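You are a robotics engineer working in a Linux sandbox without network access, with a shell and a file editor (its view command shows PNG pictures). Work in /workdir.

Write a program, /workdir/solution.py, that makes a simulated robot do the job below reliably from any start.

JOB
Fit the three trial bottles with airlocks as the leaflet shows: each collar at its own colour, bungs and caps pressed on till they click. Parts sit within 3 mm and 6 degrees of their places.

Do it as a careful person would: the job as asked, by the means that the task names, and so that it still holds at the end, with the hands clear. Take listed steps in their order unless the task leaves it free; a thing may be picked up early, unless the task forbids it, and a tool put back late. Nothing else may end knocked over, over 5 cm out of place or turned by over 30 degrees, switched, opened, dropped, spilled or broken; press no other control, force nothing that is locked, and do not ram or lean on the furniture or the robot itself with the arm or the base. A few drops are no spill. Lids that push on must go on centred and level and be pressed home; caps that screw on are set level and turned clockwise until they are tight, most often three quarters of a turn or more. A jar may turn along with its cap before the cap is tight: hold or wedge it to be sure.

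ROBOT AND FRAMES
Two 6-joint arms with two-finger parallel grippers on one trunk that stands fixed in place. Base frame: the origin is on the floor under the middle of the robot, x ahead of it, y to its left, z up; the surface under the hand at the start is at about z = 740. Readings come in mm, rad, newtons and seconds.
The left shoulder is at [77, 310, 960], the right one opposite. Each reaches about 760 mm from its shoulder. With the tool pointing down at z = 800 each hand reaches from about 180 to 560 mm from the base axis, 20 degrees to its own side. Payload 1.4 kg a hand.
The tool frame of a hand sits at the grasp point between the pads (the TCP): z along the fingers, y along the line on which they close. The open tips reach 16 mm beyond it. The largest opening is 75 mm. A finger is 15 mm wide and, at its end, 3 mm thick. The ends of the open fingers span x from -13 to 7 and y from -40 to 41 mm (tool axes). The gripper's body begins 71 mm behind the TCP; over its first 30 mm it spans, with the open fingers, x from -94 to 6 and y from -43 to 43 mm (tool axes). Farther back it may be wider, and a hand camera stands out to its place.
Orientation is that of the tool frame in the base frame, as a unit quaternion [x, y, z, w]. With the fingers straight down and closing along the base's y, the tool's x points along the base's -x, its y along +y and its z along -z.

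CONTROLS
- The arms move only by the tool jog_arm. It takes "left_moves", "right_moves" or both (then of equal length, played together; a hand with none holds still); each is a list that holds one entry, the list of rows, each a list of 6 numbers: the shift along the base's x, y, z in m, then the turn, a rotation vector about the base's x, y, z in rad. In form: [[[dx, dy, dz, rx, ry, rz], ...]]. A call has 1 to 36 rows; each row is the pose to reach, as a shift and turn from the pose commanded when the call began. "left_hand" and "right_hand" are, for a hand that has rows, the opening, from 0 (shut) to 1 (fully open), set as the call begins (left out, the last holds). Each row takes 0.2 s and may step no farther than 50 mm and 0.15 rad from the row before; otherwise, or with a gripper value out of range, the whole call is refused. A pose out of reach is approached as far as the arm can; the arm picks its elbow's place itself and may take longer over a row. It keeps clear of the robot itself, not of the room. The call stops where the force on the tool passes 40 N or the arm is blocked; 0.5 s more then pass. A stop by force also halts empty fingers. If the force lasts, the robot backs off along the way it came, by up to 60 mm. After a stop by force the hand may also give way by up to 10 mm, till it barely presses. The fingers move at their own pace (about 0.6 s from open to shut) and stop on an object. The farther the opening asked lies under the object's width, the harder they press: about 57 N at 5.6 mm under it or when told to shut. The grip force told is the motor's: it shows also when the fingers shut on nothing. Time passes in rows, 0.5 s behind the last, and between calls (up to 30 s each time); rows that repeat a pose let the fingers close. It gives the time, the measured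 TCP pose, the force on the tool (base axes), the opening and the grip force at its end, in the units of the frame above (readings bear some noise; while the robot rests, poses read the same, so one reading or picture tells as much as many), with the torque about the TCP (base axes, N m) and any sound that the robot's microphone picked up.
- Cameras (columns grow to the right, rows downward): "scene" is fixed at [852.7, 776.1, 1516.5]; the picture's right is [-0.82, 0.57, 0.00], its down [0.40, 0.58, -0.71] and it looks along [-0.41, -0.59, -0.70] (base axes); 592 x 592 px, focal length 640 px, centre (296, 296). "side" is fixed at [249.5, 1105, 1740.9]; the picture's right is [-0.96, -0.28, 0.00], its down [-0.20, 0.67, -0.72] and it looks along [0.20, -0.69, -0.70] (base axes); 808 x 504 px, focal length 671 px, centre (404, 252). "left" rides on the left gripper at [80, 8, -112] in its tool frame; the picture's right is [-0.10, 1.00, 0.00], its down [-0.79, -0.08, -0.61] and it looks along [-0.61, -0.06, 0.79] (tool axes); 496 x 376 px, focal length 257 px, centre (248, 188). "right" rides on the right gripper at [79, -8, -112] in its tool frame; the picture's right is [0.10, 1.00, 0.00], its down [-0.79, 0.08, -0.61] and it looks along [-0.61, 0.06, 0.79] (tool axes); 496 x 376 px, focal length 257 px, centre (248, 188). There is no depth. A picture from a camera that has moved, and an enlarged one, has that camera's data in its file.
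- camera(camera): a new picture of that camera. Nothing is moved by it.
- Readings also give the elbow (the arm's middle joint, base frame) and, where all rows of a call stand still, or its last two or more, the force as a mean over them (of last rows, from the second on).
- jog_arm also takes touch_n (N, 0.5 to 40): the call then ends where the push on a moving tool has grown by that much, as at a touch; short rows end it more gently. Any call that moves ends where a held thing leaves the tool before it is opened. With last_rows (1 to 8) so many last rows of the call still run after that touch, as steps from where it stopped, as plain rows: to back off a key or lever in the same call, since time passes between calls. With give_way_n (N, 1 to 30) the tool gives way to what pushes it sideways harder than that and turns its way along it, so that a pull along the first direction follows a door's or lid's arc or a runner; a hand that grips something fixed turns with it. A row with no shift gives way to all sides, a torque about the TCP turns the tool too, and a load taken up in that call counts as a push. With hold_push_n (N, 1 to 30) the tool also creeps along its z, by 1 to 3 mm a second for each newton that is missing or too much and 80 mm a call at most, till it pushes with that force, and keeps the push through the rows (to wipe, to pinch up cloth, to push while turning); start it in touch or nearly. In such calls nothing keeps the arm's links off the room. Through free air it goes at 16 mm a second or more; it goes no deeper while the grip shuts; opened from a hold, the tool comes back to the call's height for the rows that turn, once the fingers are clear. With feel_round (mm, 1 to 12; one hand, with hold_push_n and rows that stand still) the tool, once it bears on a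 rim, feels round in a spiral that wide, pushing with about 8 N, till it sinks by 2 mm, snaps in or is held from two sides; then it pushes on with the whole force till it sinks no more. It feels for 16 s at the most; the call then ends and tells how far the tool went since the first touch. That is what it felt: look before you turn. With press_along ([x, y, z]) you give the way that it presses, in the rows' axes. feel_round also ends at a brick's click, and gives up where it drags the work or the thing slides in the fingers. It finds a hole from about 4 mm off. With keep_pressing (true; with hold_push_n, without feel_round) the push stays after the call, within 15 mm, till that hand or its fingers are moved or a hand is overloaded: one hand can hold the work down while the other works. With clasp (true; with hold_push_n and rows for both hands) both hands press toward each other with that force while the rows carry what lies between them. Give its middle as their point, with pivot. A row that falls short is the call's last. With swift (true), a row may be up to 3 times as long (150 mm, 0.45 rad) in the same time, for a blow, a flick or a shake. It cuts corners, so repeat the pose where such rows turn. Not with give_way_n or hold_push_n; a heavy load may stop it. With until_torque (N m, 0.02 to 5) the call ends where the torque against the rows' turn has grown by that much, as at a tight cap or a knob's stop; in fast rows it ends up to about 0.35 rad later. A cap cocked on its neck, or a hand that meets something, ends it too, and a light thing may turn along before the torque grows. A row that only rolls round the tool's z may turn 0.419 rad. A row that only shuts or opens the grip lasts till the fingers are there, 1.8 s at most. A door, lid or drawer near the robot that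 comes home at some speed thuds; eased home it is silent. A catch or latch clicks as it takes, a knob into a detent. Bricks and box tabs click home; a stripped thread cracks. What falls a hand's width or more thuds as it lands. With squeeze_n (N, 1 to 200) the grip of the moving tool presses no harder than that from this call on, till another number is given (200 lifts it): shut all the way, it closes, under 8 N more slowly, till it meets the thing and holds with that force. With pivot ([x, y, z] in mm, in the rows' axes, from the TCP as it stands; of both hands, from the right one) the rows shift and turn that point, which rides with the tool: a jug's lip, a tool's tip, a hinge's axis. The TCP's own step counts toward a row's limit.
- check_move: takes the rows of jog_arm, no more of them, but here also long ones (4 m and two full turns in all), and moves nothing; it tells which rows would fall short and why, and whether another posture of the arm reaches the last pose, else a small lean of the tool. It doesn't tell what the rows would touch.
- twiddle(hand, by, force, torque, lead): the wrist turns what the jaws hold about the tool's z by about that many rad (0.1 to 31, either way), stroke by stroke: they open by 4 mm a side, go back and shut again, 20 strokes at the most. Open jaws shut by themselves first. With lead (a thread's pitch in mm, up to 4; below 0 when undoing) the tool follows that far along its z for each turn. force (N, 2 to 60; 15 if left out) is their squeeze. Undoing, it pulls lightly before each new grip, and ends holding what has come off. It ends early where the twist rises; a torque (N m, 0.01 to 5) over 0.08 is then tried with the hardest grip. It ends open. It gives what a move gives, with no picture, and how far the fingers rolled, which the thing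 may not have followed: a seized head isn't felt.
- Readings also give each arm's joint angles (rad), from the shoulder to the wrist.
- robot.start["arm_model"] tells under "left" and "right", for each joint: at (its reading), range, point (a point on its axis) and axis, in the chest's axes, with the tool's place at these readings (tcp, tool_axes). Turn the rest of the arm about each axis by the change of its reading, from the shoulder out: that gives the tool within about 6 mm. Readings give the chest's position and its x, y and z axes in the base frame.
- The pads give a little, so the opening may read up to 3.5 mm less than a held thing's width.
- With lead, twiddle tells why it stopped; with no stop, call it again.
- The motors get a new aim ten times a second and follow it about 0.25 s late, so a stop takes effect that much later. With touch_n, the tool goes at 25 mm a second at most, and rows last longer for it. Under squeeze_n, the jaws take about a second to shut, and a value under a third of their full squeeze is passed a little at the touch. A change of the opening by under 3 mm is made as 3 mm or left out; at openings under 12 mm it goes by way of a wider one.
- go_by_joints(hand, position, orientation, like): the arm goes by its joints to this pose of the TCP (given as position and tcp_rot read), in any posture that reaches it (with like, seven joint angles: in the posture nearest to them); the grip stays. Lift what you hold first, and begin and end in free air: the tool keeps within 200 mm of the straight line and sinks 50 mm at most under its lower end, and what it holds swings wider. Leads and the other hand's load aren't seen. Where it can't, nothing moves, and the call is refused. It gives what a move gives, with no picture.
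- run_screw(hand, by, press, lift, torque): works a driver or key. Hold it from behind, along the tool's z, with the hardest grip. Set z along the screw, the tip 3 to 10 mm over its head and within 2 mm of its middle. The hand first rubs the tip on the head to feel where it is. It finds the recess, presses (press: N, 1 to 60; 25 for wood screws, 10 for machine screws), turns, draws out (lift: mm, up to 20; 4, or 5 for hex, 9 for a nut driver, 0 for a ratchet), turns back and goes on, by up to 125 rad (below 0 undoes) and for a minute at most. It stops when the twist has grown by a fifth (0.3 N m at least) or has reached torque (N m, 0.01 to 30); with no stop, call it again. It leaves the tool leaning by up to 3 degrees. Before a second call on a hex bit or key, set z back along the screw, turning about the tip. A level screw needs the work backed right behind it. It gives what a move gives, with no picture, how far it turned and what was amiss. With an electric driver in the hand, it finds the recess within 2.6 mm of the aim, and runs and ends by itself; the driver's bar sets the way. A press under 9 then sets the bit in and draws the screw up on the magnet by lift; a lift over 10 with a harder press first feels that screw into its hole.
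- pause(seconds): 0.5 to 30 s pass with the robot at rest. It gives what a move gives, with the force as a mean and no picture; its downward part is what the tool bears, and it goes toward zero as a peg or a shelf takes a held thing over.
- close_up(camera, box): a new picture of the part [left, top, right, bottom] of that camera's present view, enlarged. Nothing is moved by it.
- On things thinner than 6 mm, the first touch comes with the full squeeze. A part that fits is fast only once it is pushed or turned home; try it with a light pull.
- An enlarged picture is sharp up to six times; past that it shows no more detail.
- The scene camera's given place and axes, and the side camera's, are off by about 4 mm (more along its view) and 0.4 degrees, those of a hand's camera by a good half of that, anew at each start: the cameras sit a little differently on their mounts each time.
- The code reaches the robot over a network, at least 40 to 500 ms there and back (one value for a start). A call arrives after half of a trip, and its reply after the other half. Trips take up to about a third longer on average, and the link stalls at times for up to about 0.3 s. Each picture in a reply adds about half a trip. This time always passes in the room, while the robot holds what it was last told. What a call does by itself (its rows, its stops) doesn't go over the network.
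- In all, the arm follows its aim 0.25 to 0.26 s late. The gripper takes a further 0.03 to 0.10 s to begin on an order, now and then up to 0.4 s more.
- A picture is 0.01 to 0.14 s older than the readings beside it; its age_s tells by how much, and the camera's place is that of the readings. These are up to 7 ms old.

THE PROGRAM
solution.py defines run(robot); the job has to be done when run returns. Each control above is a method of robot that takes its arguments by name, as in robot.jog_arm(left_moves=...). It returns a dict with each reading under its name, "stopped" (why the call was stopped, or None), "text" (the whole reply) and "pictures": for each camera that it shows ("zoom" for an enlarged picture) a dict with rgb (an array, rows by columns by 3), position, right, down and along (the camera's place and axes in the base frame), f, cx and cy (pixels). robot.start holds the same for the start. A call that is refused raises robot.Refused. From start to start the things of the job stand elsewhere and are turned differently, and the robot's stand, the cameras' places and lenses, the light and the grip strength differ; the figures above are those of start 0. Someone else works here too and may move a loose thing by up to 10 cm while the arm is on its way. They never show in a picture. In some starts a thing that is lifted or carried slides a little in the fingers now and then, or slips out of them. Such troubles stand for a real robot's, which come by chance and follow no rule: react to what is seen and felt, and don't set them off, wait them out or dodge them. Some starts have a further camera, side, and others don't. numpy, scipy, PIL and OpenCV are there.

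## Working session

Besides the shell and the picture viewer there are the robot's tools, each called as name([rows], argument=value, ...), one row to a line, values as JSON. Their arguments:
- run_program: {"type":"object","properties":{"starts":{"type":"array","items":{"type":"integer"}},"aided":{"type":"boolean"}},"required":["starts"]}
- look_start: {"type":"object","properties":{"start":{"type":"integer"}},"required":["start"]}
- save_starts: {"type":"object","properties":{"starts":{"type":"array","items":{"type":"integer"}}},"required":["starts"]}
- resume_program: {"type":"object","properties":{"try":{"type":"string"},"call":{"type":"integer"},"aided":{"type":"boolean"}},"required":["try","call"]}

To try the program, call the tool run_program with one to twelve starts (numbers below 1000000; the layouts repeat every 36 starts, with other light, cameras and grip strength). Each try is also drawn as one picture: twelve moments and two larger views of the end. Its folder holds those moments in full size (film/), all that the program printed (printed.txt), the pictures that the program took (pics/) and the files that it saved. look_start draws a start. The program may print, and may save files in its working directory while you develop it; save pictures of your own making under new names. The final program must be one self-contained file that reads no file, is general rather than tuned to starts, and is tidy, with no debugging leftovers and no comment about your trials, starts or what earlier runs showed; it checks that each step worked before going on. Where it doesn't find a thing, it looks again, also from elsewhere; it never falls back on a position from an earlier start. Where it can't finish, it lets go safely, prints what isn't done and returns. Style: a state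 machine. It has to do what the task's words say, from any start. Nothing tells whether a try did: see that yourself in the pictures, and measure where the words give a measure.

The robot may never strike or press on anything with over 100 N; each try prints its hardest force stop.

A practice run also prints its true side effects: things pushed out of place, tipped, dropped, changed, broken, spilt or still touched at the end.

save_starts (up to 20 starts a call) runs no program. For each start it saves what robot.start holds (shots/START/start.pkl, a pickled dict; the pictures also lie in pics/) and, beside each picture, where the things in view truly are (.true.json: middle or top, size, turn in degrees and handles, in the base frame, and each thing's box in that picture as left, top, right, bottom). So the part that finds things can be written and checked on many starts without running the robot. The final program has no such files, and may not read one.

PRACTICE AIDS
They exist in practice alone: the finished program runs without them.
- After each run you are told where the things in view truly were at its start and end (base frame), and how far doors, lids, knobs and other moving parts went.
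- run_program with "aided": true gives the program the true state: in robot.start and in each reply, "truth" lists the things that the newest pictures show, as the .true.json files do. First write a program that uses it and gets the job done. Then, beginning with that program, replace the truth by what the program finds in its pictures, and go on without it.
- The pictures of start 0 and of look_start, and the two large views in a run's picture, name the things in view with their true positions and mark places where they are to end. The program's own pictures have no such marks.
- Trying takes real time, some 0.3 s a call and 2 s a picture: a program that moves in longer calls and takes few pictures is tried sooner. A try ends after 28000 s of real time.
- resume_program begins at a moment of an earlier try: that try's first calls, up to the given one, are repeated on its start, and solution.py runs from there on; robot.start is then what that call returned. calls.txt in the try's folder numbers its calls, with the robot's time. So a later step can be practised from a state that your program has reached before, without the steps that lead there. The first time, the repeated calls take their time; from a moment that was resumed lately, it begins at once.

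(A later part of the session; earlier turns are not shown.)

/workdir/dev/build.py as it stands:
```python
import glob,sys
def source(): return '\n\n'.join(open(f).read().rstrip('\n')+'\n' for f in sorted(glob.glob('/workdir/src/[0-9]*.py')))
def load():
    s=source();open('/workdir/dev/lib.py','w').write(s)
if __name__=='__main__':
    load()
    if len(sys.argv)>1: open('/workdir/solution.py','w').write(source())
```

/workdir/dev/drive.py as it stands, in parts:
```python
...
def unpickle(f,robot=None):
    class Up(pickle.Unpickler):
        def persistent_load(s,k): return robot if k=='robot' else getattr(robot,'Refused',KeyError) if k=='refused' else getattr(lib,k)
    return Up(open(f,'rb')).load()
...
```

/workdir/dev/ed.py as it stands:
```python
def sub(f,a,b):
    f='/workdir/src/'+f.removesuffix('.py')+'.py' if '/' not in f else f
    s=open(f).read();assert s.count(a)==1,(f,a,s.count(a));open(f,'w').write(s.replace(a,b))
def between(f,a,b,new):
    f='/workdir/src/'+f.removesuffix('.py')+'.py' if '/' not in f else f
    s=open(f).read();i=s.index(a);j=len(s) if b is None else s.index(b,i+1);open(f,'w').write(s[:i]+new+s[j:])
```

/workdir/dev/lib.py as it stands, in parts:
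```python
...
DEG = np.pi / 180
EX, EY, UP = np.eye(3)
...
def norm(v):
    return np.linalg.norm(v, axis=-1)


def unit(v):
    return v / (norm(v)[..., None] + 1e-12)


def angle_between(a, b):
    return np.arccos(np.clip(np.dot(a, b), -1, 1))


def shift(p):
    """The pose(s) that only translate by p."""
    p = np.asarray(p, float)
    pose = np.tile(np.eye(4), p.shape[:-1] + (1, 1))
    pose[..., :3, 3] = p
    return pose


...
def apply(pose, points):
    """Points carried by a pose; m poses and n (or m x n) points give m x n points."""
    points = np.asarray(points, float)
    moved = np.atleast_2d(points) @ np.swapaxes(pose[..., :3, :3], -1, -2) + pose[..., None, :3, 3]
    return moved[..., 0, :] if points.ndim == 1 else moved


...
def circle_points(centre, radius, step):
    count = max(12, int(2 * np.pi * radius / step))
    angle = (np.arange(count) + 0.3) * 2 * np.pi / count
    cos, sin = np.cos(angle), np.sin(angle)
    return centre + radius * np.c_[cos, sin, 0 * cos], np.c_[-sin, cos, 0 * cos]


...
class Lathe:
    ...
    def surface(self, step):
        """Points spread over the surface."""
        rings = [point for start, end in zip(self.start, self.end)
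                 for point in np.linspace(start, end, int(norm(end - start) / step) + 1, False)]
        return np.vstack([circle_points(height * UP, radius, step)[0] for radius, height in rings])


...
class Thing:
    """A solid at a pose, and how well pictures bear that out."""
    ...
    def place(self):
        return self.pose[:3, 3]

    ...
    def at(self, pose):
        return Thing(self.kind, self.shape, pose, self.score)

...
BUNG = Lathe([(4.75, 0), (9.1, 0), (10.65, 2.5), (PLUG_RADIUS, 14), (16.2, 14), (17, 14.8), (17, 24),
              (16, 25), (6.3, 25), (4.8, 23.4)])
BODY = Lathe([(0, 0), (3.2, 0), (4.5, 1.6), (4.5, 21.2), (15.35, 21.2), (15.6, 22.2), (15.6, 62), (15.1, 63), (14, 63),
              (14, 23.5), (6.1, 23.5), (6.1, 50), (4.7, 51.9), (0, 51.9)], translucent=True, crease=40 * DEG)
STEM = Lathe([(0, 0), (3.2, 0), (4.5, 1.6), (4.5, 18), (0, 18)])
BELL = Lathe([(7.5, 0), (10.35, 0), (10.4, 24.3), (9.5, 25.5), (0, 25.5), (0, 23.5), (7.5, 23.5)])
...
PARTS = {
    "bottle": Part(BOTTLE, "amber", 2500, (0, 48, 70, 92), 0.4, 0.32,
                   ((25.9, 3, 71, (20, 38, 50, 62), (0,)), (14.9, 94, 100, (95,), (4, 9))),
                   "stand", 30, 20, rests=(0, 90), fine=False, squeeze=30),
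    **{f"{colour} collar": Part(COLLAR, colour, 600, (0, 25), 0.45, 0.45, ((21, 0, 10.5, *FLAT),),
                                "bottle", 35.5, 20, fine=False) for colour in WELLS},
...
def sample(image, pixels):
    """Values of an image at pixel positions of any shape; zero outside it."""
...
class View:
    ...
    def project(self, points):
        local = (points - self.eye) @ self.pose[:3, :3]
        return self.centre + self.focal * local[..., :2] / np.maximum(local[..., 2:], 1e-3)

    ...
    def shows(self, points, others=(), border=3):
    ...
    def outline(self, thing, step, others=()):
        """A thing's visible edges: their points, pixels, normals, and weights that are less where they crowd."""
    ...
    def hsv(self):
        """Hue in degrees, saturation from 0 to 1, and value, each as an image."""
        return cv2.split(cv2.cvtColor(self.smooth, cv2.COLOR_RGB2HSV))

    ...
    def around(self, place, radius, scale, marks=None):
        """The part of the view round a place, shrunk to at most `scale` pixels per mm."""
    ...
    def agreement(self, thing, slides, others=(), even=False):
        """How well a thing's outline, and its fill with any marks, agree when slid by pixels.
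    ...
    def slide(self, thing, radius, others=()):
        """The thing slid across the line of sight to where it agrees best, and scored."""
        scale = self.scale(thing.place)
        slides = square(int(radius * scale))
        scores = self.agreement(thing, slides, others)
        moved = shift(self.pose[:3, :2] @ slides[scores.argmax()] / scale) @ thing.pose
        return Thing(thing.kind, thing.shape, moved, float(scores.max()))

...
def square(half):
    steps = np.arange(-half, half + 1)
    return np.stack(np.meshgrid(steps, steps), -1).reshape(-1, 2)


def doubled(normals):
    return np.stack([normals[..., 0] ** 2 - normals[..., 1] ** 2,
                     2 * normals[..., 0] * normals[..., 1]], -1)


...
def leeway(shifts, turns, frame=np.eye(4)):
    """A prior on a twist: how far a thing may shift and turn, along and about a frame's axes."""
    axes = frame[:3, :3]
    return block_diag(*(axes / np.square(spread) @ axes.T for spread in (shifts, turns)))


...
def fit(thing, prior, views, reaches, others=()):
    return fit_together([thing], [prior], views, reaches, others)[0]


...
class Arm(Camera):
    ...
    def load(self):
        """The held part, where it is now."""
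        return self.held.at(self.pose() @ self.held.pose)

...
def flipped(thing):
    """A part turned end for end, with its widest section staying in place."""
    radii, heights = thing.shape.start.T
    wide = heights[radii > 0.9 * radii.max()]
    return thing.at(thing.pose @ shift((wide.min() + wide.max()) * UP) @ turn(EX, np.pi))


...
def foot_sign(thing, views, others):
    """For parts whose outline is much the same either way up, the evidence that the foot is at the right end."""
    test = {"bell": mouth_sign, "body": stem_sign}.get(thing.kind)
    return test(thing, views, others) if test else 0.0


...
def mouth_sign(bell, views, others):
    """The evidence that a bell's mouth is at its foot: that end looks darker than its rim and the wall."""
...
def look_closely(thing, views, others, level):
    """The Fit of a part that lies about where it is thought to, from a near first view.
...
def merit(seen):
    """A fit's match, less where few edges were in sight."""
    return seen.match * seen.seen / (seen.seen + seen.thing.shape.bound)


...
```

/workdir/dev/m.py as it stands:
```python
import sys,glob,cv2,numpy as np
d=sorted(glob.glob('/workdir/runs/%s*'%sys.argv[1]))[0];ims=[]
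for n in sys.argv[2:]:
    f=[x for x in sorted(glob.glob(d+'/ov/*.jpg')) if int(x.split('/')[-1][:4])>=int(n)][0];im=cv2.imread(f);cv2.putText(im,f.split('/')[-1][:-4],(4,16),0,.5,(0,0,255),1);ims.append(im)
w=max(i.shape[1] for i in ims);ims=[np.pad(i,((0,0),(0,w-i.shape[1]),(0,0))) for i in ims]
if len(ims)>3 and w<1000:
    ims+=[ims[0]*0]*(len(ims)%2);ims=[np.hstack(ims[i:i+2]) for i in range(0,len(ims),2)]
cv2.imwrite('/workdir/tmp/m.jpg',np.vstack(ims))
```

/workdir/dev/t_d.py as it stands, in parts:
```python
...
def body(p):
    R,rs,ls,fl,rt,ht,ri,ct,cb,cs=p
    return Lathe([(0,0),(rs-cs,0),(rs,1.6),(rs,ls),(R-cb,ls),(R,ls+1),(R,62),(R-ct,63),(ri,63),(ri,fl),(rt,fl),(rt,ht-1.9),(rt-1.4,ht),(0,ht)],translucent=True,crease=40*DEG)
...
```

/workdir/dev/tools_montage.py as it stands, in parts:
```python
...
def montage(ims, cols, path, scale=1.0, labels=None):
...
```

View /workdir/tmp/m.jpg

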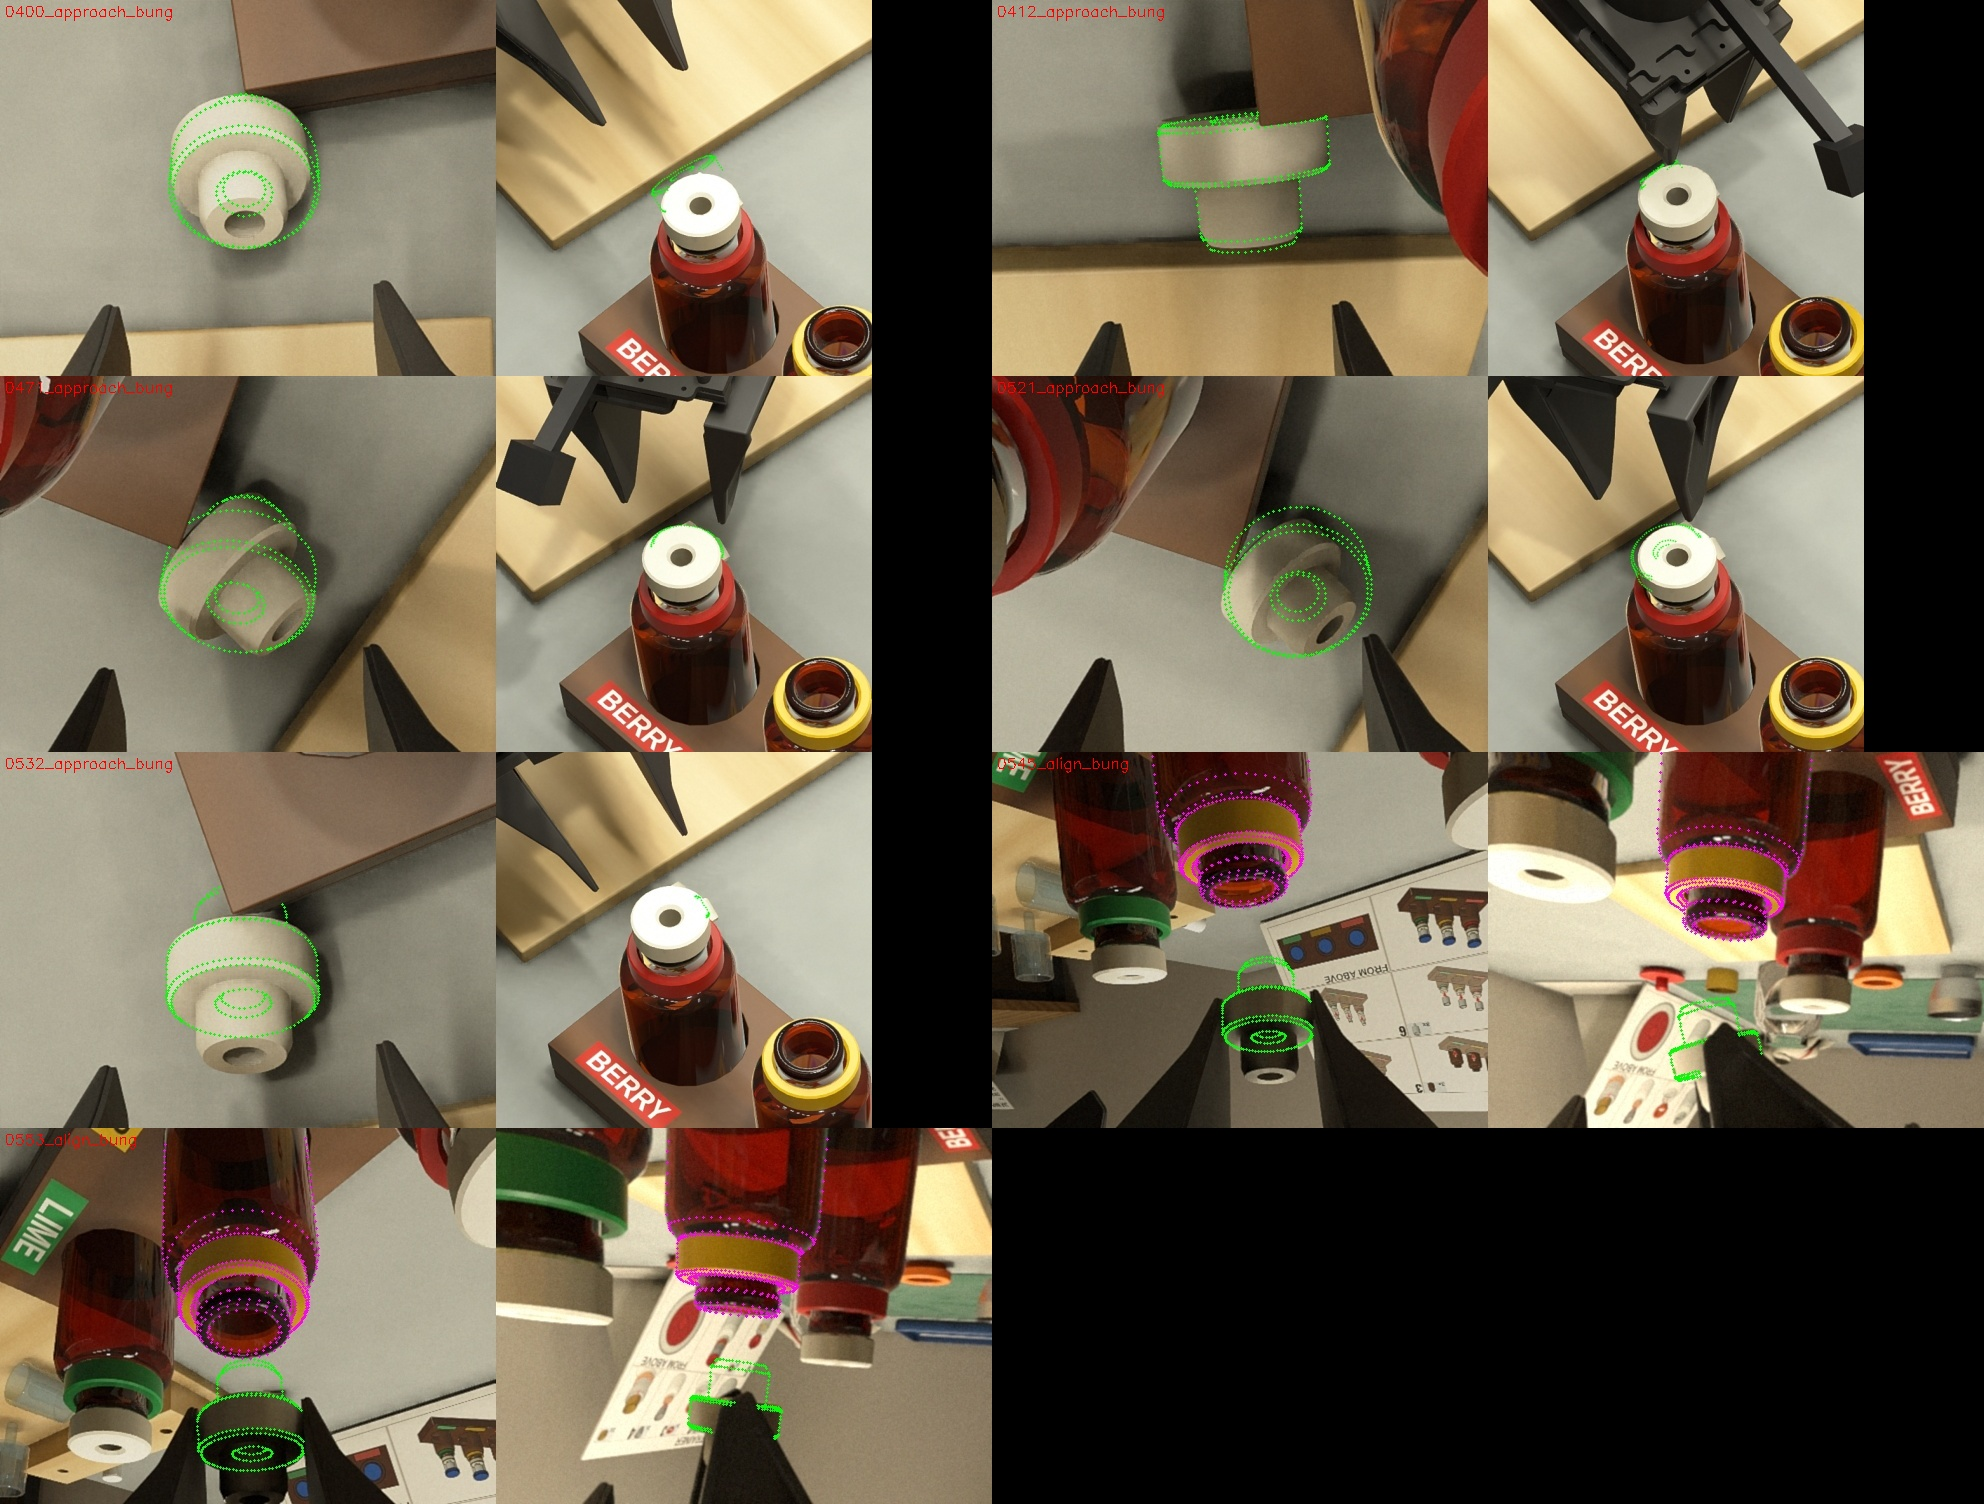

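```bash
cd /workdir/dev; awk '/pick call 412/,/search call/' ../runs/046_start45/out.txt | cut -c1-150; grep -n "def unpickle" -A12 drive.py | cut -c1-200; grep -n "regard" drive.py | cut -c1-220; cat > t_x.py <<'X'
from drive import *
import glob
for c in ('0400','0412','0471','0521','0532'):
    f=glob.glob('/workdir/runs/046_start45/ov/%s_*.pkl'%c)[0];th,F,V,O=unpickle(f);t=F[0].thing
    for VV in (V,V[:1]):
        a=fit(t,leeway(5,12*DEG),VV,(3,2.2,1.6,1.2,.8),O);b=fit(flipped(t),leeway(5,12*DEG),VV,(3,2.2,1.6,1.2,.8),O);n=look_closely(th[0],VV,O,th[0].place[2])
        print(c,len(VV),*['| %.2f/%d t%d'%(x.match,x.seen,angle_between(x.thing.axis,UP)/DEG) for x in (a,b,n)],[v.shows(apply(t.pose,t.shape.surface(5)),O).mean().round(2) for v in VV])
for c in ('0545','0553','0556','0562','0570','0582'):
    f=glob.glob('/workdir/runs/046_start45/ov/%s_*.pkl'%c)[0];th,F,V,O=unpickle(f);t=F[0].thing;t=Thing(t.kind,BUNG,t.pose);O=list(O)+[F[1].thing]
    for VV in (V,V[:1]):
        a=fit(t,leeway(3,6*DEG),VV,(2,1.5,1,.7,.5),O);b=fit(flipped(t),leeway(3,6*DEG),VV,(2,1.5,1,.7,.5),O)
        print(c,len(VV),*['| %.2f/%d t%d'%(x.match,x.seen,angle_between(x.thing.axis,UP)/DEG) for x in (a,b)])
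X
python3 t_x.py
```

```text
pick call 412 t=755 real=830 cpu=218
    jog 413 l [451.8 292.  796.1] lag [-0.9  2.4 -2.4] F [-0.1 -0.8  2.4] w 32.2 0.0
    jog 414 l [450.1 299.9 773.7] lag [-0.6  1.5 -3. ] F [-0.9 -1.2  3.5] w 32.2 0.1
    jog 415 l [450.  300.1 773.7] lag [-0.3 -0.1 -0.8] F [ 4.6 -0.2 -0.7] w 32.2 0.1
    jog 416 l [449.5 299.9 773.3] lag [ 0.2  0.1 -0.3] F [0.5 0.  0.4] w 24.4 10.0
    jog 417 l [449.5 299.9 773.3] lag [ 0.2  0.1 -0.3] F [ 0.6  0.3 -0.9] w 32.4 0.0
## Trying again: the bung is not in the grip.
recover call 417 t=764 real=837 cpu=218
search call 418 t=767 real=838 cpu=218
23:def unpickle(f,robot=None):
24-    class Up(pickle.Unpickler):
25-        def persistent_load(s,k): return robot if k=='robot' else getattr(robot,'Refused',KeyError) if k=='refused' else getattr(lib,k)
26-    return Up(open(f,'rb')).load()
27-def slacked(v,u):
28-    if not isinstance(getattr(v,'_slack',None),tuple): return u
29-    m,sl=v._slack;o=u-v.project(m);return u+sl[:2]*v.scale(m)+sl[2]*o+sl[3]*o[::-1]*[-1,1]
30-def overlay(name,things,views,others=()):
31-    ims=[]
32-    for v in views:
33-        im=v.rgb.copy()
34-        for i,t in enumerate(things):
35-            for u in v.outline(t,t.shape.step*1.3,list(others)+[x for x in things if x is not t])[1]:
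61:    rg=lib.regard
64:        if cur[0]=='carry' or norm(twist_between(h.pose,a.held.pose)*U)>3: P('    regard',R.n,h.kind,'d',twist_between(h.pose,a.held.pose)*U)
65:        if cur[0]=='carry': overlay('ov/%04d_regard.jpg'%R.n,[lib.as_seen(a)],[view])
67:    lib.regard=rg2
0400 2 | 0.36/539 t48 | 0.30/592 t118 | 0.36/544 t48 [np.float64(1.0), np.float64(0.24)]
0400 1 | 0.40/368 t48 | 0.35/423 t117 | 0.41/367 t48 [np.float64(1.0)]
0412 2 | 0.48/437 t123 | 0.53/280 t56 | 0.55/431 t123 [np.float64(0.93), np.float64(0.1)]
0412 1 | 0.54/339 t123 | 0.53/280 t56 | 0.61/336 t123 [np.float64(0.93)]
0471 2 | 0.32/456 t16 | 0.15/564 t163 | 0.33/453 t16 [np.float64(0.99), np.float64(0.08)]
0471 1 | 0.22/361 t15 | 0.15/399 t159 | 0.23/358 t15 [np.float64(0.99)]
0521 2 | 0.32/516 t0 | 0.17/651 t171 | 0.24/518 t10 [np.float64(1.0), np.float64(0.3)]
0521 1 | 0.20/342 t8 | 0.23/434 t163 | 0.22/353 t15 [np.float64(1.0)]
0532 2 | 0.42/396 t56 | 0.51/519 t123 | 0.48/397 t55 [np.float64(0.94), np.float64(0.05)]
0532 1 | 0.38/354 t56 | 0.44/427 t121 | 0.55/426 t124 [np.float64(0.94)]
0545 2 | 0.18/530 t18 | 0.35/538 t160
0545 1 | 0.18/317 t17 | 0.24/342 t159
0553 2 | 0.21/556 t3 | 0.29/559 t178
0553 1 | 0.20/317 t3 | 0.21/301 t178
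0556 2 | 0.25/546 t3 | 0.32/491 t177
0556 1 | 0.28/303 t5 | 0.22/279 t175
0562 2 | 0.34/457 t3 | 0.42/513 t176
0562 1 | 0.38/294 t3 | 0.42/346 t176
0570 2 | 0.54/668 t0 | 0.53/839 t179
0570 1 | 0.60/342 t1 | 0.55/421 t179
0582 2 | 0.52/662 t0 | 0.53/824 t179
0582 1 | 0.56/342 t1 | 0.54/418 t179
```

```bash
cd /workdir/dev; grep -n "class Squashed" -A26 ../src/10_geometry.py; grep -n "class Lathe" -A75 ../src/10_geometry.py | grep -n "def \|step" ; cat > t_x.py <<'X'
from drive import *
import glob
def plug_sign(bung, views, others,base=.3):
    bung, sign, L = Thing("bung", BUNG, bung.pose), 0.0, []
    for view in views:
        coarse = view.around(bung.place, 40, 3)
        scale = coarse.scale(bung.place)
        slides = square(int((1 + view.doubt) * scale))
        for way, end in ((1, bung), (-1, flipped(bung))):
            near = slides[coarse.agreement(end, slides, others).argmax()] + square(int(scale))
            points, pixels, normals, weights = coarse.outline(end, 1.0, others)
            weights = weights * ((points - end.place) @ end.axis < 0)
            found = (sample(coarse.directions, pixels + near[:, None]) * doubled(normals)).sum(2)
            L.append(((found @ weights).max()/max(weights.sum(),1),weights.sum()))
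    return L
R=[]
fs=sorted(f for r in ('041','042','044','045','046') for f in glob.glob('/workdir/runs/%s*/ov/*_bung.pkl'%r))
t0=time.process_time()
for f in fs:
    th,F,V,O=unpickle(f);O=list(O)+[x.thing for x in F[1:]]
    R.append((f,merit(F[0]),plug_sign(F[0].thing,V,O)))
pickle.dump(R,open('../tmp/plug.pkl','wb'));print(len(R),time.process_time()-t0)
X
timeout 570 python3 t_x.py
```

```text
187:class Squashed:
188-    """A soft solid, flattened along a direction to a share of its width."""
189-
190-    def __init__(self, shape, direction, share):
191-        self.shape, self.matrix = shape, np.eye(3) - (1 - share) * np.outer(direction, direction)
192-        self.bound, self.step, self.corners = shape.bound, shape.step, shape.corners
193-
194-    def edges(self, eye, step):
195-        points, tangents = self.shape.edges(eye @ inverse(self.matrix), step)
196-        return points @ self.matrix, unit(tangents @ self.matrix)
197-
198-    def hides(self, points, eye):
199-        return self.shape.hides(points @ inverse(self.matrix), eye @ inverse(self.matrix))
200-
201-
202-class Stack:
203-    """Things that move as one solid."""
204-
205-    def __init__(self, things):
206-        self.things, self.corners = things, np.vstack([thing.corners for thing in things])
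207-        self.bound, self.step = norm(self.corners).max(), min(thing.shape.step for thing in things)
208-
209-    def edges(self, eye, step):
210-        pieces = [thing.edges(eye, step * thing.shape.step / self.step) for thing in self.things]
211-        for i, other in itertools.permutations(range(len(pieces)), 2):
212-            shows = ~self.things[other].hides(pieces[i][0], eye)
213-            pieces[i] = pieces[i][0][shows], pieces[i][1][shows]
4:93-    def __init__(self, profile, translucent=False, crease=25 * DEG):
13:102-        self.step = max(self.bound / 25, 1.0)
18:107-    def edges(self, eye, step):
24:113-                points, tangents = circle_points(height * UP, radius, step)
32:121-            wall = radius > 0 and norm(self.end[i] - self.start[i]) > step / 2
36:125-                    pieces.append(line_points(spin @ self.start[i], spin @ self.end[i], step))
43:132-    def hides(self, points, eye):
62:151-    def flanks(self, eye):
70:159-    def distance_map(self):
408 38.59351728
```

```bash
cd /workdir/dev; cat > t_y.py <<'X'
import pickle,numpy as np
R=pickle.load(open('../tmp/plug.pkl','rb'))
def nm(f): return f.split('/')[3][:12]+' '+f.split('/')[-1][:12]
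for base in (.25,.35,.45):
  print('base',base)
  for st in ('approach','align','insert','press'):
    S=[];B=[]
    for f,m,L in R:
        if st not in f: continue
        s=sum((1,-1)[i%2]*(a-base)*w for i,(a,w) in enumerate(L))/100
        (B if '046_start45' in f and int(f.split('/')[-1][:4])>395 or m<.2 else S).append((round(float(s),2),nm(f)))
    S.sort();print('  ',st,len(S),np.percentile([s for s,_ in S],[0,5,25,50]).round(2),S[:2] if base==.35 else '','bad',[(s,n[-12:-8]) for s,n in B])
X
python3 t_y.py
```

```text
base 0.25
   approach 78 [0.07 0.22 0.55 0.66]  bad [(0.54, '0323'), (-0.2, '0400'), (0.33, '0412'), (0.66, '0471'), (0.21, '0521'), (-0.66, '0532')]
   align 174 [0.19 0.31 0.42 0.52]  bad [(-0.33, '0545'), (-0.26, '0553'), (-0.18, '0556'), (-0.27, '0559')]
   insert 75 [0.02 0.09 0.22 0.29]  bad [(-0.22, '0562')]
   press 67 [0.16 0.29 0.43 0.52]  bad [(-0.98, '0570'), (-0.92, '0582'), (-0.97, '0593')]
base 0.35
   approach 78 [0.2  0.31 0.72 0.86] [(0.2, '041_start56 0259_approac'), (0.22, '041_start71 0342_approac')] bad [(0.8, '0323'), (0.0, '0400'), (0.27, '0412'), (0.86, '0471'), (0.45, '0521'), (-0.52, '0532')]
   align 174 [0.1  0.31 0.44 0.56] [(0.1, '046_start57 0343_align_b'), (0.18, '041_start58 0360_align_b')] bad [(-0.34, '0545'), (-0.29, '0553'), (-0.22, '0556'), (-0.29, '0559')]
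   insert 75 [0.05 0.19 0.3  0.43] [(0.05, '046_start57 0346_insert_'), (0.1, '045_start121 0418_insert_')] bad [(-0.14, '0562')]
   press 67 [0.32 0.52 0.67 0.76] [(0.32, '041_start62 0314_press_b'), (0.41, '041_start62 0348_press_b')] bad [(-0.74, '0570'), (-0.69, '0582'), (-0.73, '0593')]
base 0.45
   approach 78 [0.29 0.41 0.84 1.  ]  bad [(1.06, '0323'), (0.2, '0400'), (0.21, '0412'), (1.05, '0471'), (0.7, '0521'), (-0.38, '0532')]
   align 174 [0.02 0.27 0.45 0.6 ]  bad [(-0.34, '0545'), (-0.32, '0553'), (-0.26, '0556'), (-0.31, '0559')]
   insert 75 [0.08 0.26 0.4  0.56]  bad [(-0.05, '0562')]
   press 67 [0.47 0.76 0.92 1.01]  bad [(-0.51, '0570'), (-0.46, '0582'), (-0.5, '0593')]
```

```bash
cd /workdir/dev; awk '/release call 73/,/search call 94/' ../runs/046_start45/out.txt | grep -v "jog \|found" | cut -c1-165 | grep -v "^[a-z_]* call" | head -64; python3 m.py 046_start45 742 748 770 780 905 911 927
```

```text
    fit 745 v3 body m0.28/1563 bung m0.35/2097 rel [-1.9 -3.8 -2. ] 0.8deg base [-2.1 -1.2 -2.5]
    fit 749 v3 body m0.26/1151 bung m0.35/1873 rel [ 0.1 -1.5 -5.4] 1.5deg base [-4.6 -3.   1. ]
## Trying again: the body sits askew.
    route body [433.1 143.8 866.9] t1 left cost 4.6 slant 11 tilt 12 back 60 trim [0. 0. 0.] -> ('body', 'yellow')
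    fit 754 v2 body m0.54/704 d [ 1.3  1.5 -1.   1.3 -0.1 -0.2]
    route body [433.1 143.8 866. ] t0 left cost 5.1 slant 11 tilt 11 back 60 trim [-1.3 -1.5  0. ] -> ('body', 'yellow')
    regard 760 body d [ 0.1 -0.8  2.   1.7 -1.5 -0.3]
    fit 765 v2 body m0.36/1158 bung m0.37/1562 rel [-4.4  3.9 37.8] 0.5deg base [ 1.8 -2.6  0.9]
    fit 768 v2 body m0.36/1158 bung m0.38/1601 rel [ 0.2  0.  32.7] 0.9deg base [-0.4  0.2 -0.3]
    regard 771 body d [-3.3 -0.9  4.3  1.2  0.9 -0.2]
    fit 771 v2 body m0.35/1059 bung m0.37/1474 rel [ 1.2 -0.6 12.9] 1.1deg base [ 0.4 -0.7 -1.6]
    regard 774 body d [-1.5 -0.7  2.7  1.  -0.4 -0.2]
    fit 774 v2 body m0.34/1010 bung m0.40/1409 rel [ 1.7 -1.2  1. ] 0.3deg base [-0.4  0.7  0.8]
    fit 780 v3 body m0.33/1774 bung m0.31/1892 rel [-0.3 -0.  -0. ] 0.4deg base [-0.8  3.4 -5.9]
    route bell [ 652.9 -191.8  752.8] t1 right cost 6.3 slant 35 tilt 36 back 47 trim [0. 0. 0.] -> ('bell', 'green')
    fit 784 v1 bell m0.69/137 d [-1.9 -1.2  3.5  1.5  0.3  0. ]
    route bell [ 652.9 -191.8  752.8] t0 right cost 6.8 slant 35 tilt 35 back 47 trim [ 1.9  1.2 -3.5] -> ('bell', 'green')
    regard 792 bell d [-1.4 -0.1  0.   0.6  0.2 -0.5]
    fit 797 v2 bell m0.76/264 body m0.36/1489 rel [-3.3  0.6 49.9] 1.7deg base [ 1.1 -1.6  2.1] ERR [0.6 0.6 0. ] tilt 1
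    fit 800 v2 bell m0.73/262 body m0.35/1323 rel [ 0.1  0.7 47.7] 0.8deg base [-0.2 -0.4 -1.3] ERR [ 1.   0.8 -0.2] tilt 2
    fit 803 v2 bell m0.65/262 body m0.36/1492 rel [-0.2  0.  25.9] 0.9deg base [-0.1  0.1 -0. ] ERR [ 0.7  1.1 -0. ] tilt 2
    fit 808 v2 bell m0.75/361 body m0.34/1464 rel [-0.6 -0.2  0.1] 0.9deg base [-0.7  0.1  1.7] ERR [ 0.3 -0.1  0.2] tilt 0
    route bell [662.6 -92.  751.3] t85 right cost 26.5 slant 125 tilt 39 back 54 trim [0. 0. 0.] -> [  0.    1.    0.  560.8  76.5 750.4]
    fit 812 v1 bell m0.61/119 d [-0.7  0.4  2.2 -9.1  1.1  1.3]
    route bell [662.6 -92.  751.1] t86 right cost 27.5 slant 125 tilt 38 back 54 trim [ 0.7 -0.4 -2.3] -> [  0.    1.    0.  560.8  76.5 750.4]
    regard 820 bell d [ 0.3 -0.2 -0.  -0.3  2.9 -0.5]
    route bell [560.8  76.5 750.3] t89 left cost 10.4 slant 65 tilt 24 back 49 trim [0. 0. 0.] -> ('bell', 'yellow')
    fit 832 v2 bell m0.64/362 d [ 0.6  2.3 -0.9  1.1 -9.1 -0.2]
    route bell [560.8  76.5 750.6] t88 left cost 10.7 slant 65 tilt 23 back 49 trim [-0.6 -2.3  1.2] -> ('bell', 'yellow')
    regard 840 bell d [ 3.  -0.  -0.4 -0.7 -1.   1.4]
    fit 845 v2 bell m0.52/227 body m0.37/628 rel [ 2.3  3.4 67.9] 1.1deg base [ 0.9 -2.9 -9.4] ERR [1.1 0.3 0. ] tilt 3
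    fit 848 v2 bell m0.50/234 body m0.35/1068 rel [ 0.3 -0.5 41. ] 1.6deg base [-0.1 -0.2  0.8] ERR [ 1.2  0.5 -0.9] tilt 4
    regard 851 bell d [-1.6  0.4  2.4 -0.1 -8.3  0.2]
    fit 851 v2 bell m0.44/229 body m0.24/1239 rel [ 0.  -0.7 24.7] 1.7deg base [-0.1  0.6 -0.2] ERR [ 1.1  0.4 -0.2] tilt 4
    fit 856 v2 bell m0.55/353 body m0.26/1220 rel [-1.  -1.   0.7] 1.3deg base [ 1.8  1.5 -0.1] ERR [-0.1  0.3 -0.2] tilt 0
    route bell [646.4  23.4 751.2] t85 left cost 31.4 slant 82 tilt 29 back 47 trim [0. 0. 0.] -> [  0.    1.    0.  440.8 406.5 760.4]
    fit 861 v2 bell m0.75/329 d [-2.9 -3.2 -0.9 -0.1  9.2 -1.1]
    fit 865 v2 bell m0.64/326 d [   1.6    3.8    3.2  -17.5    8.7 -178.8]
    route bell [646.4  23.4 750.4] t89 left cost 30.5 slant 90 tilt 40 back 48 trim [ 1.2 -0.7 -3.2] -> [ -0.   -1.    0.  500.8 436.5 760.4]
    regard 871 bell d [  0.9  -0.2   1.9   0.1 -15.    0.1]
    route bell [500.8 436.5 760.4] t89 left cost 10.4 slant 65 tilt 24 back 49 trim [0. 0. 0.] -> ('bell', 'red')
    fit 882 v2 bell m0.65/172 d [ 0.2 -1.9  1.6  3.1  9.  -0.1]
    route bell [500.8 436.5 761.1] t93 left cost 11.4 slant 65 tilt 28 back 49 trim [-0.2  1.9 -1. ] -> ('bell', 'red')
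    regard 889 bell d [ 1.5 -0.   1.2  0.2 -2.6 -0.5]
    fit 895 v3 bell m0.64/326 body m0.37/1921 rel [ 1.  -2.5 54. ] 1.5deg base [-0.6 -0.9  1.5] ERR [0.9 1.6 1.1] tilt 179
    regard 899 bell d [-1.5  0.1  0.3  0.  -3.5 -0. ]
    fit 899 v3 bell m0.66/324 body m0.37/2102 rel [ 0.2 -0.3 41.4] 0.9deg base [ 0.5  0.8 -0.4] ERR [0.2 0.8 0.5] tilt 179
    regard 902 bell d [-0.4  0.1  0.3  0.1  3.4 -0.1]
    fit 902 v2 bell m0.59/209 body m0.38/1680 rel [-0.1 -1.1 25.7] 0.7deg base [-1.2 -0.   0.4] ERR [1.  0.  0.8] tilt 179
    fit 908 v3 bell m0.64/554 body m0.37/2125 rel [-0.3 -0.6 23.7] 0.4deg base [0.4 2.2 0.6] ERR [0.7 0.4 0.8] tilt 180
    fit 911 v2 bell m0.68/352 body m0.40/1468 rel [ 0.3 -1.1 23.6] 1.6deg base [0.8 1.7 0.3] ERR [ 1.2 -0.1  0.7] tilt 180
    fit 913 v2 body m0.46/916 bung m0.50/917 rel [-0.4  0.1 10.4] 1.8deg base [ -0.2   2.9 -21. ] ERR [-0.4  0.1 -1.5] tilt 0
## Trying again: the bell sits askew.
    route bell [417.7 226.9 906. ] t1 left cost 8.2 slant 12 tilt 10 back 44 trim [0. 0. 0.] -> ('bell', 'red')
    fit 918 v2 bell m0.56/377 d [ -0.2   0.2  -1.4 -48.  171.3   1.9]
    fit 923 v2 bell m0.61/263 d [-1.4 -1.1  0.2  3.8 -0.5 -0.1]
    fit 927 v2 bell m0.70/347 d [-0.7  0.7 -0.4 -4.   1.2 -9. ]
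    route bell [417.7 226.9 904.4] t179 right cost 44.0 slant 105 tilt 75 back 51 trim [2.2 0.4 0. ] -> [  -0.    -1.     0.   500.8 -163.5  760.4]
## Trying again: the bell is not in the grip.
    route bell [301.2 111.5 751.4] t97 left cost 22.5 slant 78 tilt 24 back 47 trim [0. 0. 0.] -> ('bell', 'red')
    fit 944 v1 bell m0.80/173 d [  -2.5   -0.5    0.7   19.4    2.3 -175.4]
    fit 948 v1 bell m0.33/126 d [ -4.3  11.5   5.6  24.3 -19.4   6.5]
## Trying again: the bell is not where it was.
```

View /workdir/tmp/m.jpg

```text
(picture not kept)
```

```bash
cd /workdir/dev; cat > t_x.py <<'X'
from drive import *
import glob
ims=[]
for c in ('0861','0865','0882','0895','0899'):
    f=glob.glob('/workdir/runs/046_start45/ov/%s_*.pkl'%c)[0];th,F,V,O=unpickle(f);t=F[0].thing
    print(c,[round(mouth_sign(t,[v],O),2) for v in V],[(unit(v.eye-t.place)@t.axis).round(2) for v in V],t.axis)
    for v in V:
        u=v.project(t.place);r=24*v.scale(t.place);im=cv2.resize(cv2.getRectSubPix(v.rgb,(int(2*r),int(2*r)),(float(u[0]),float(u[1]))),(240,240),interpolation=cv2.INTER_CUBIC)
        for end,col in((-1,(0,255,0)),(1,(255,0,0))):
            for p in (v.project(apply(t.pose,circle_points(end*BELL.height/2*UP,3.5,2)[0]))-u)*120/r+120: cv2.circle(im,tuple(p.astype(int)),1,col,-1)
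        cv2.putText(im,c,(2,14),0,.5,(255,0,0));ims.append(im)
montage(ims,6,'/workdir/tmp/m.jpg',1)
X
python3 t_x.py
```

```text
0861 [np.float64(0.18), np.float64(-0.07)] [np.float64(0.48), np.float64(-0.52)] [ 0.5  0.9 -0. ]
0865 [0.0, np.float64(0.19)] [np.float64(-0.04), np.float64(0.52)] [-0.5 -0.9  0. ]
0882 [0.0, 0.0] [np.float64(0.01), np.float64(0.55)] [-0.  -1.  -0.1]
0895 [0.0, 0.0, 0.0] [np.float64(-0.04), np.float64(0.14), np.float64(0.79)] [ 0. -0.  1.]
0899 [0.0, 0.0, 0.0] [np.float64(-0.03), np.float64(0.2), np.float64(0.79)] [-0.  0.  1.]Traceback (most recent call last):
  File "/workdir/dev/t_x.py", line 12, in <module>
    montage(ims,6,'/workdir/tmp/m.jpg',1)
    ^^^^^^^
NameError: name 'montage' is not defined
```

View /workdir/tmp/m.jpg

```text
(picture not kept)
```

```bash
cd /workdir/dev; sed -i 's/^import glob/import glob\nfrom tools_montage import montage/' t_x.py; python3 t_x.py > /dev/null && python3 -c "
import cv2;print(cv2.imread('/workdir/tmp/m.jpg').shape)"
```

```text
(480, 1440, 3)
```

View /workdir/tmp/m.jpg

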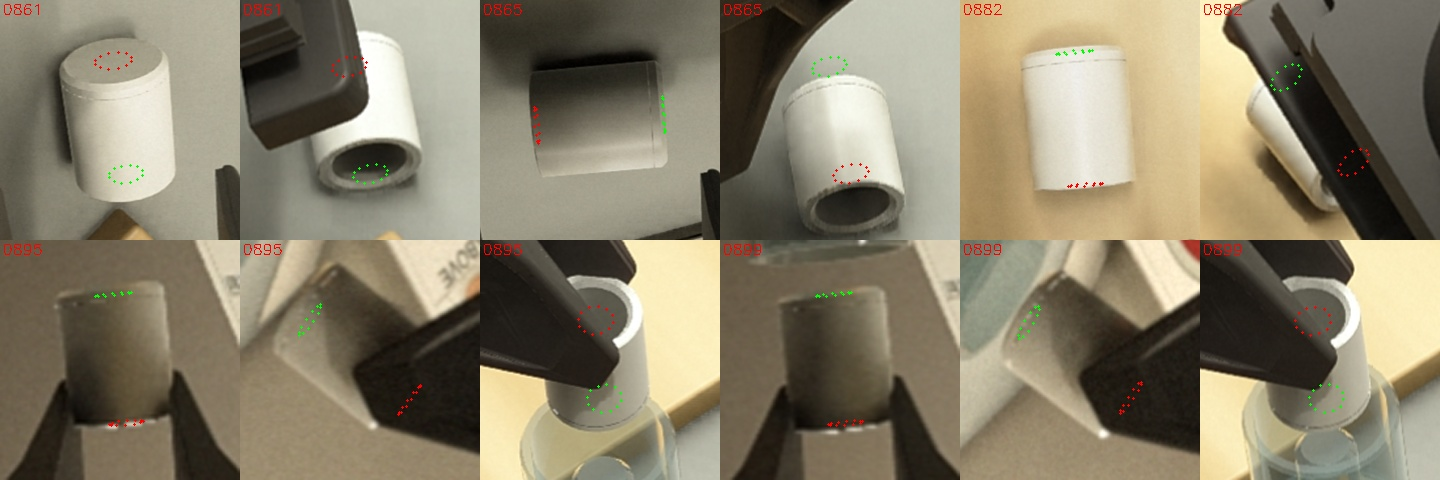

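```bash
cd /workdir/dev; cp lib.py lib_old.py; cat > e.py <<'X'
from ed import *
between('50_finding','def foot_sign','def stem_sign','''def foot_sign(thing, views, others):
    """For parts whose outline is much the same either way up, the evidence that the foot is at the right end."""
    test = {"bung": plug_sign, "body": stem_sign, "bell": mouth_sign}.get(thing.kind)
    if test is None:
        return 0.0
    part = Thing(thing.kind, PARTS[thing.kind].shape, thing.pose)
    return sum(test(part, view.around(part.place, part.shape.bound + 25, 2.5), others) for view in views)


''')
between('50_finding','def stem_sign','def look_closely','''def plug_sign(bung, view, others):
    """The evidence that a bung's plug is at its foot: its edges show there, and not at the head."""
    shown = []
    for end in (bung, flipped(bung)):
        end = view.slide(end, 1 + view.doubt, others)
        points, pixels, normals, weights = view.outline(end, 1.0, others)
        found = sample(view.directions, pixels + square(int(view.scale(end.place)))[:, None]) * doubled(normals)
        shown.append(((found.sum(2) - 0.33) @ (weights * ((points - end.place) @ end.axis < 0))).max())
    return (shown[0] - shown[1]) / 100


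def stem_sign(body, view, others):
    """The evidence that a body's stem is at its foot, from a side view that shows both ends."""
    down = shift((STEM.height - BODY.height) / 2 * UP)
    stems = [Thing("stem", STEM, end.pose @ down) for end in (body, flipped(body))]
    if any(view.shows(stem.corners, others).mean() < 0.6 for stem in stems):
        return 0.0
    foot, head = (view.slide(stem, 1 + view.doubt, others).score for stem in stems)
    return (foot - head) * norm(np.cross(unit(view.eye - body.place), body.axis)) ** 4


def mouth_sign(bell, view, others):
    """The evidence that a bell's mouth is at its foot: that end looks darker than its rim and the wall."""
    seen = max((view.slide(end, 1 + 2 * view.doubt, others) for end in (bell, flipped(bell))),
               key=lambda end: end.score)
    bell, facing = bell.at(shift(seen.place - bell.place) @ bell.pose), unit(view.eye - seen.place) @ bell.axis
    middle = np.sign(facing) * BELL.height / 2 * UP
    face, rim, wall = (points[view.shows(points, others)] for points in (
        apply(bell.pose, circle_points(middle, 3.5, 2)[0]), apply(bell.pose, circle_points(middle, 8.8, 2)[0]),
        apply(bell.pose, BELL.fill)))
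    facing = unit(view.eye - apply(bell.pose, middle)) @ bell.axis
    if facing * middle[2] < 0.1 * BELL.height or seen.score < 0.45 or min(len(face), len(rim), len(wall)) < 6:
        return 0.0
    white = min(np.percentile(sample(view.hsv[2], view.project(points)), 75) for points in (rim, wall))
    return facing * (min(np.median(sample(view.hsv[2], view.project(face))) / (white + 1), 1.1) - 0.6)


''')
X
python3 e.py; python3 build.py; cat > t_x.py <<'X'
from drive import *
import glob,lib_old
from tools_montage import montage
fs=sorted(f for r in ('040','041','042','044','045','046') for f in glob.glob('/workdir/runs/%s*/ov/*_bell.pkl'%r))
R=[];ims=[]
for f in fs:
    th,F,V,O=unpickle(f);t=F[0].thing
    if merit(F[0])<.4: continue
    for k,v in enumerate(V):
        a,b=lib_old.mouth_sign(t,[v],O),foot_sign(t,[v],O);R.append((f,k,a,b))
        bad='046_start45' in f and int(f.split('/')[-1][:4])>862
        if b<-.02 and not bad or bad and b>.02:
            u=v.project(t.place);r=24*v.scale(t.place);im=cv2.resize(cv2.getRectSubPix(v.rgb,(int(2*r),int(2*r)),(float(u[0]),float(u[1]))),(160,160),interpolation=cv2.INTER_CUBIC)
            cv2.putText(im,f.split('/')[3][9:]+' '+f.split('/')[-1][:7]+' %.2f'%b,(2,14),0,.45,(255,0,0));ims.append(im)
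pickle.dump(R,open('../tmp/mouth.pkl','wb'))
if ims: montage(ims[:32],8,'/workdir/tmp/m.jpg',1)
G=np.array([r[2:] for r in R if not ('046_start45' in r[0] and int(r[0].split('/')[-1][:4])>862)])
for k in (0,1): g=G[:,k];print(len(g),'nonzero',(g!=0).sum(),'neg',(g<-.02).sum(),np.percentile(g[g!=0],[0,1,5,25,50]).round(2))
print([(r[0].split('/')[-1][:4],r[1],round(float(r[3]),2)) for r in R if '046_start45' in r[0] and 860<int(r[0].split('/')[-1][:4])<912 and r[3]])
X
timeout 570 python3 t_x.py
```

```text
1248 nonzero 548 neg 23 [-0.1 -0.1 -0.   0.1  0.2]
1248 nonzero 567 neg 35 [-0.2 -0.1 -0.   0.1  0.2]
[('0861', 0, 0.15), ('0861', 1, 0.13), ('0865', 1, -0.11), ('0895', 2, -0.06), ('0899', 2, -0.06), ('0908', 1, 0.04), ('0908', 2, 0.05)]
```

View /workdir/tmp/m.jpg

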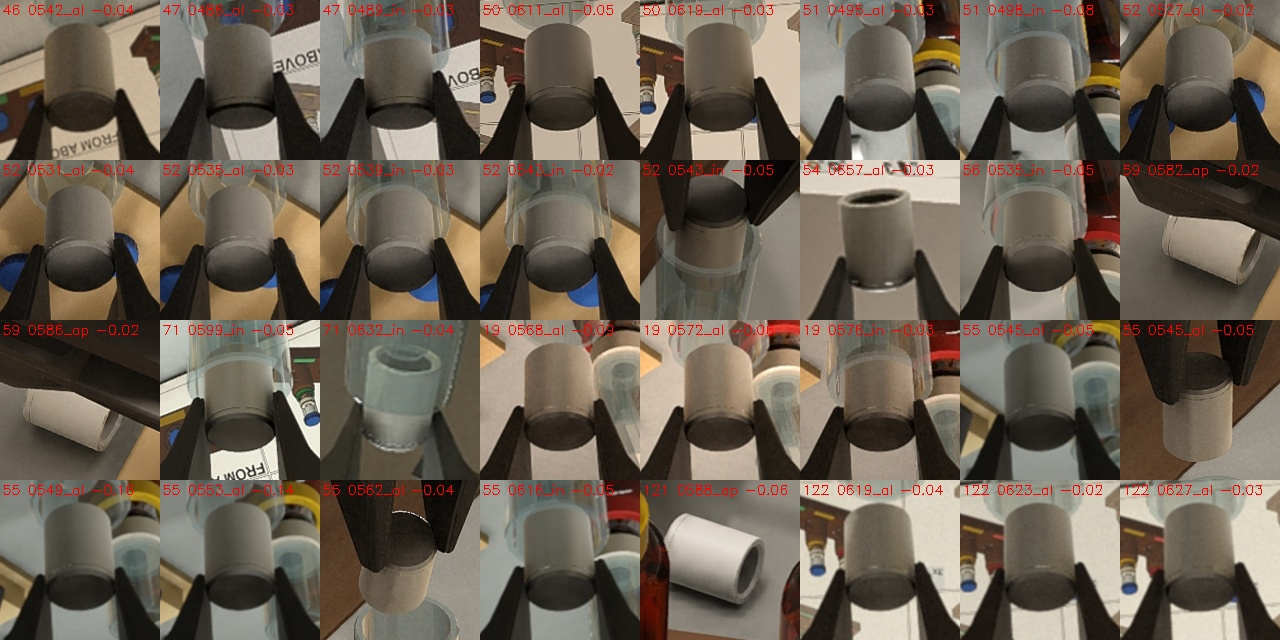

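```bash
cd /workdir/dev; cat > t_x.py <<'X'
from drive import *
import glob
fs=sorted(f for r in ('040','041','042','044','045','046') for f in glob.glob('/workdir/runs/%s*/ov/*_bell.pkl'%r))
R=[]
for f in fs:
    th,F,V,O=unpickle(f);t=F[0].thing
    if merit(F[0])<.4: continue
    bad='046_start45' in f and int(f.split('/')[-1][:4])>862
    if bad and int(f.split('/')[-1][:4])>912: continue
    for k,v in enumerate(V):
        v=v.around(t.place,t.shape.bound+25,2.5)
        seen=max((v.slide(e,1+2*v.doubt,O) for e in (t,flipped(t))),key=lambda e:e.score)
        b=t.at(shift(seen.place-t.place)@t.pose);s=np.sign(unit(v.eye-b.place)@b.axis);mid=s*BELL.height/2*UP
        fa=unit(v.eye-apply(b.pose,mid))@b.axis*s
        if fa<.1: continue
        ring,tan=circle_points(mid,7.5,1.5);out=unit(ring-mid)
        P=np.array([apply(b.pose,mid+r*out) for r in (3.5,5.5,7.5,8.3,9,9.7)]);sh=v.shows(P[2],O)&v.shows(P[4],O)
        if sh.sum()<8: continue
        val=sample(v.hsv[2],v.project(P));u=v.project(P[2]);al=unit(v.project(apply(b.pose,ring+.1*tan))-u)
        ed=(sample(v.directions,u+square(1)[:,None])*doubled(al[:,::-1]*[-1,1])).sum(2)
        wide=norm(v.project(P[4])-v.project(P[1]))/v.scale(b.place)/3.5
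        R.append(dict(f=f,k=k,mouth=(s<0)!=bad,fa=fa,score=seen.score,val=val[:,sh],ed=ed[:,sh],wide=wide[sh],sc=v.scale(b.place)))
pickle.dump(R,open('../tmp/mouth.pkl','wb'))
X
timeout 500 python3 t_x.py; cat > t_y.py <<'X'
import pickle,numpy as np
np.set_printoptions(precision=2,suppress=True,linewidth=170)
R=[r for r in pickle.load(open('../tmp/mouth.pkl','rb')) if r['fa']>.2 and r['score']>.4]
def wq(x,w,q):
    i=np.argsort(x);return x[i][np.searchsorted(np.cumsum(w[i]),q*w.sum())]
L=lambda r:np.log(r['val']+8.)
F={'pair':lambda r:wq(L(r)[4]-L(r)[1],r['wide']**2,.5),'pair.4':lambda r:wq(L(r)[4]-L(r)[1],r['wide']**2,.35),
 'pairmax':lambda r:wq(L(r)[3:].max(0)-L(r)[1],r['wide']**2,.35),
 'pair35':lambda r:wq(L(r)[4]-L(r)[0],r['wide']**2,.5),
 'mean':lambda r:np.average(np.clip((L(r)[4]-L(r)[1])/.25,-1,1),weights=r['wide']**2),
 'edge':lambda r:r['ed'].mean(1).max(),'edgew':lambda r:(r['ed']@r['wide']**2).max()/(r['wide']**2).sum(),
 'both':lambda r:np.average(np.clip((L(r)[4]-L(r)[1])/.25,-1,1)+r['ed'][4],weights=r['wide']**2)/2}
M=np.array([r['mouth'] for r in R]);print(M.sum(),(~M).sum())
for n,f in F.items():
    x=np.array([f(r) for r in R]);e=min((((x[M]<t).mean()+(x[~M]>t).mean())/2,t) for t in np.linspace(0,1,101))
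    print('%8s'%n,'mouth',np.percentile(x[M],[0,3,10,25,50]),'closed',np.percentile(x[~M],[50,75,90,97,100]),'err %.3f at %.2f'%e)
X
python3 t_y.py
```

```text
64 552
    pair mouth [-0.64  0.03  0.24  0.46  0.65] closed [-0.04  0.01  0.1   0.22  0.85] err 0.054 at 0.22
  pair.4 mouth [-0.67 -0.05  0.12  0.32  0.54] closed [-0.08 -0.03  0.01  0.1   0.67] err 0.062 at 0.10
 pairmax mouth [-0.56  0.03  0.23  0.42  0.58] closed [-0.02 -0.    0.05  0.22  0.76] err 0.062 at 0.22
  pair35 mouth [-0.65  0.11  0.33  0.58  0.79] closed [-0.04  0.02  0.14  0.55  1.52] err 0.063 at 0.30
    mean mouth [-0.62  0.18  0.56  0.91  0.99] closed [-0.12  0.07  0.25  0.51  1.  ] err 0.048 at 0.41
    edge mouth [0.05 0.49 0.61 0.79 0.89] closed [0.31 0.42 0.52 0.64 0.9 ] err 0.068 at 0.58
   edgew mouth [0.05 0.36 0.52 0.75 0.86] closed [0.23 0.32 0.41 0.5  0.86] err 0.051 at 0.48
    both mouth [-0.2   0.24  0.5   0.72  0.86] closed [-0.02  0.09  0.18  0.31  0.85] err 0.036 at 0.27
```

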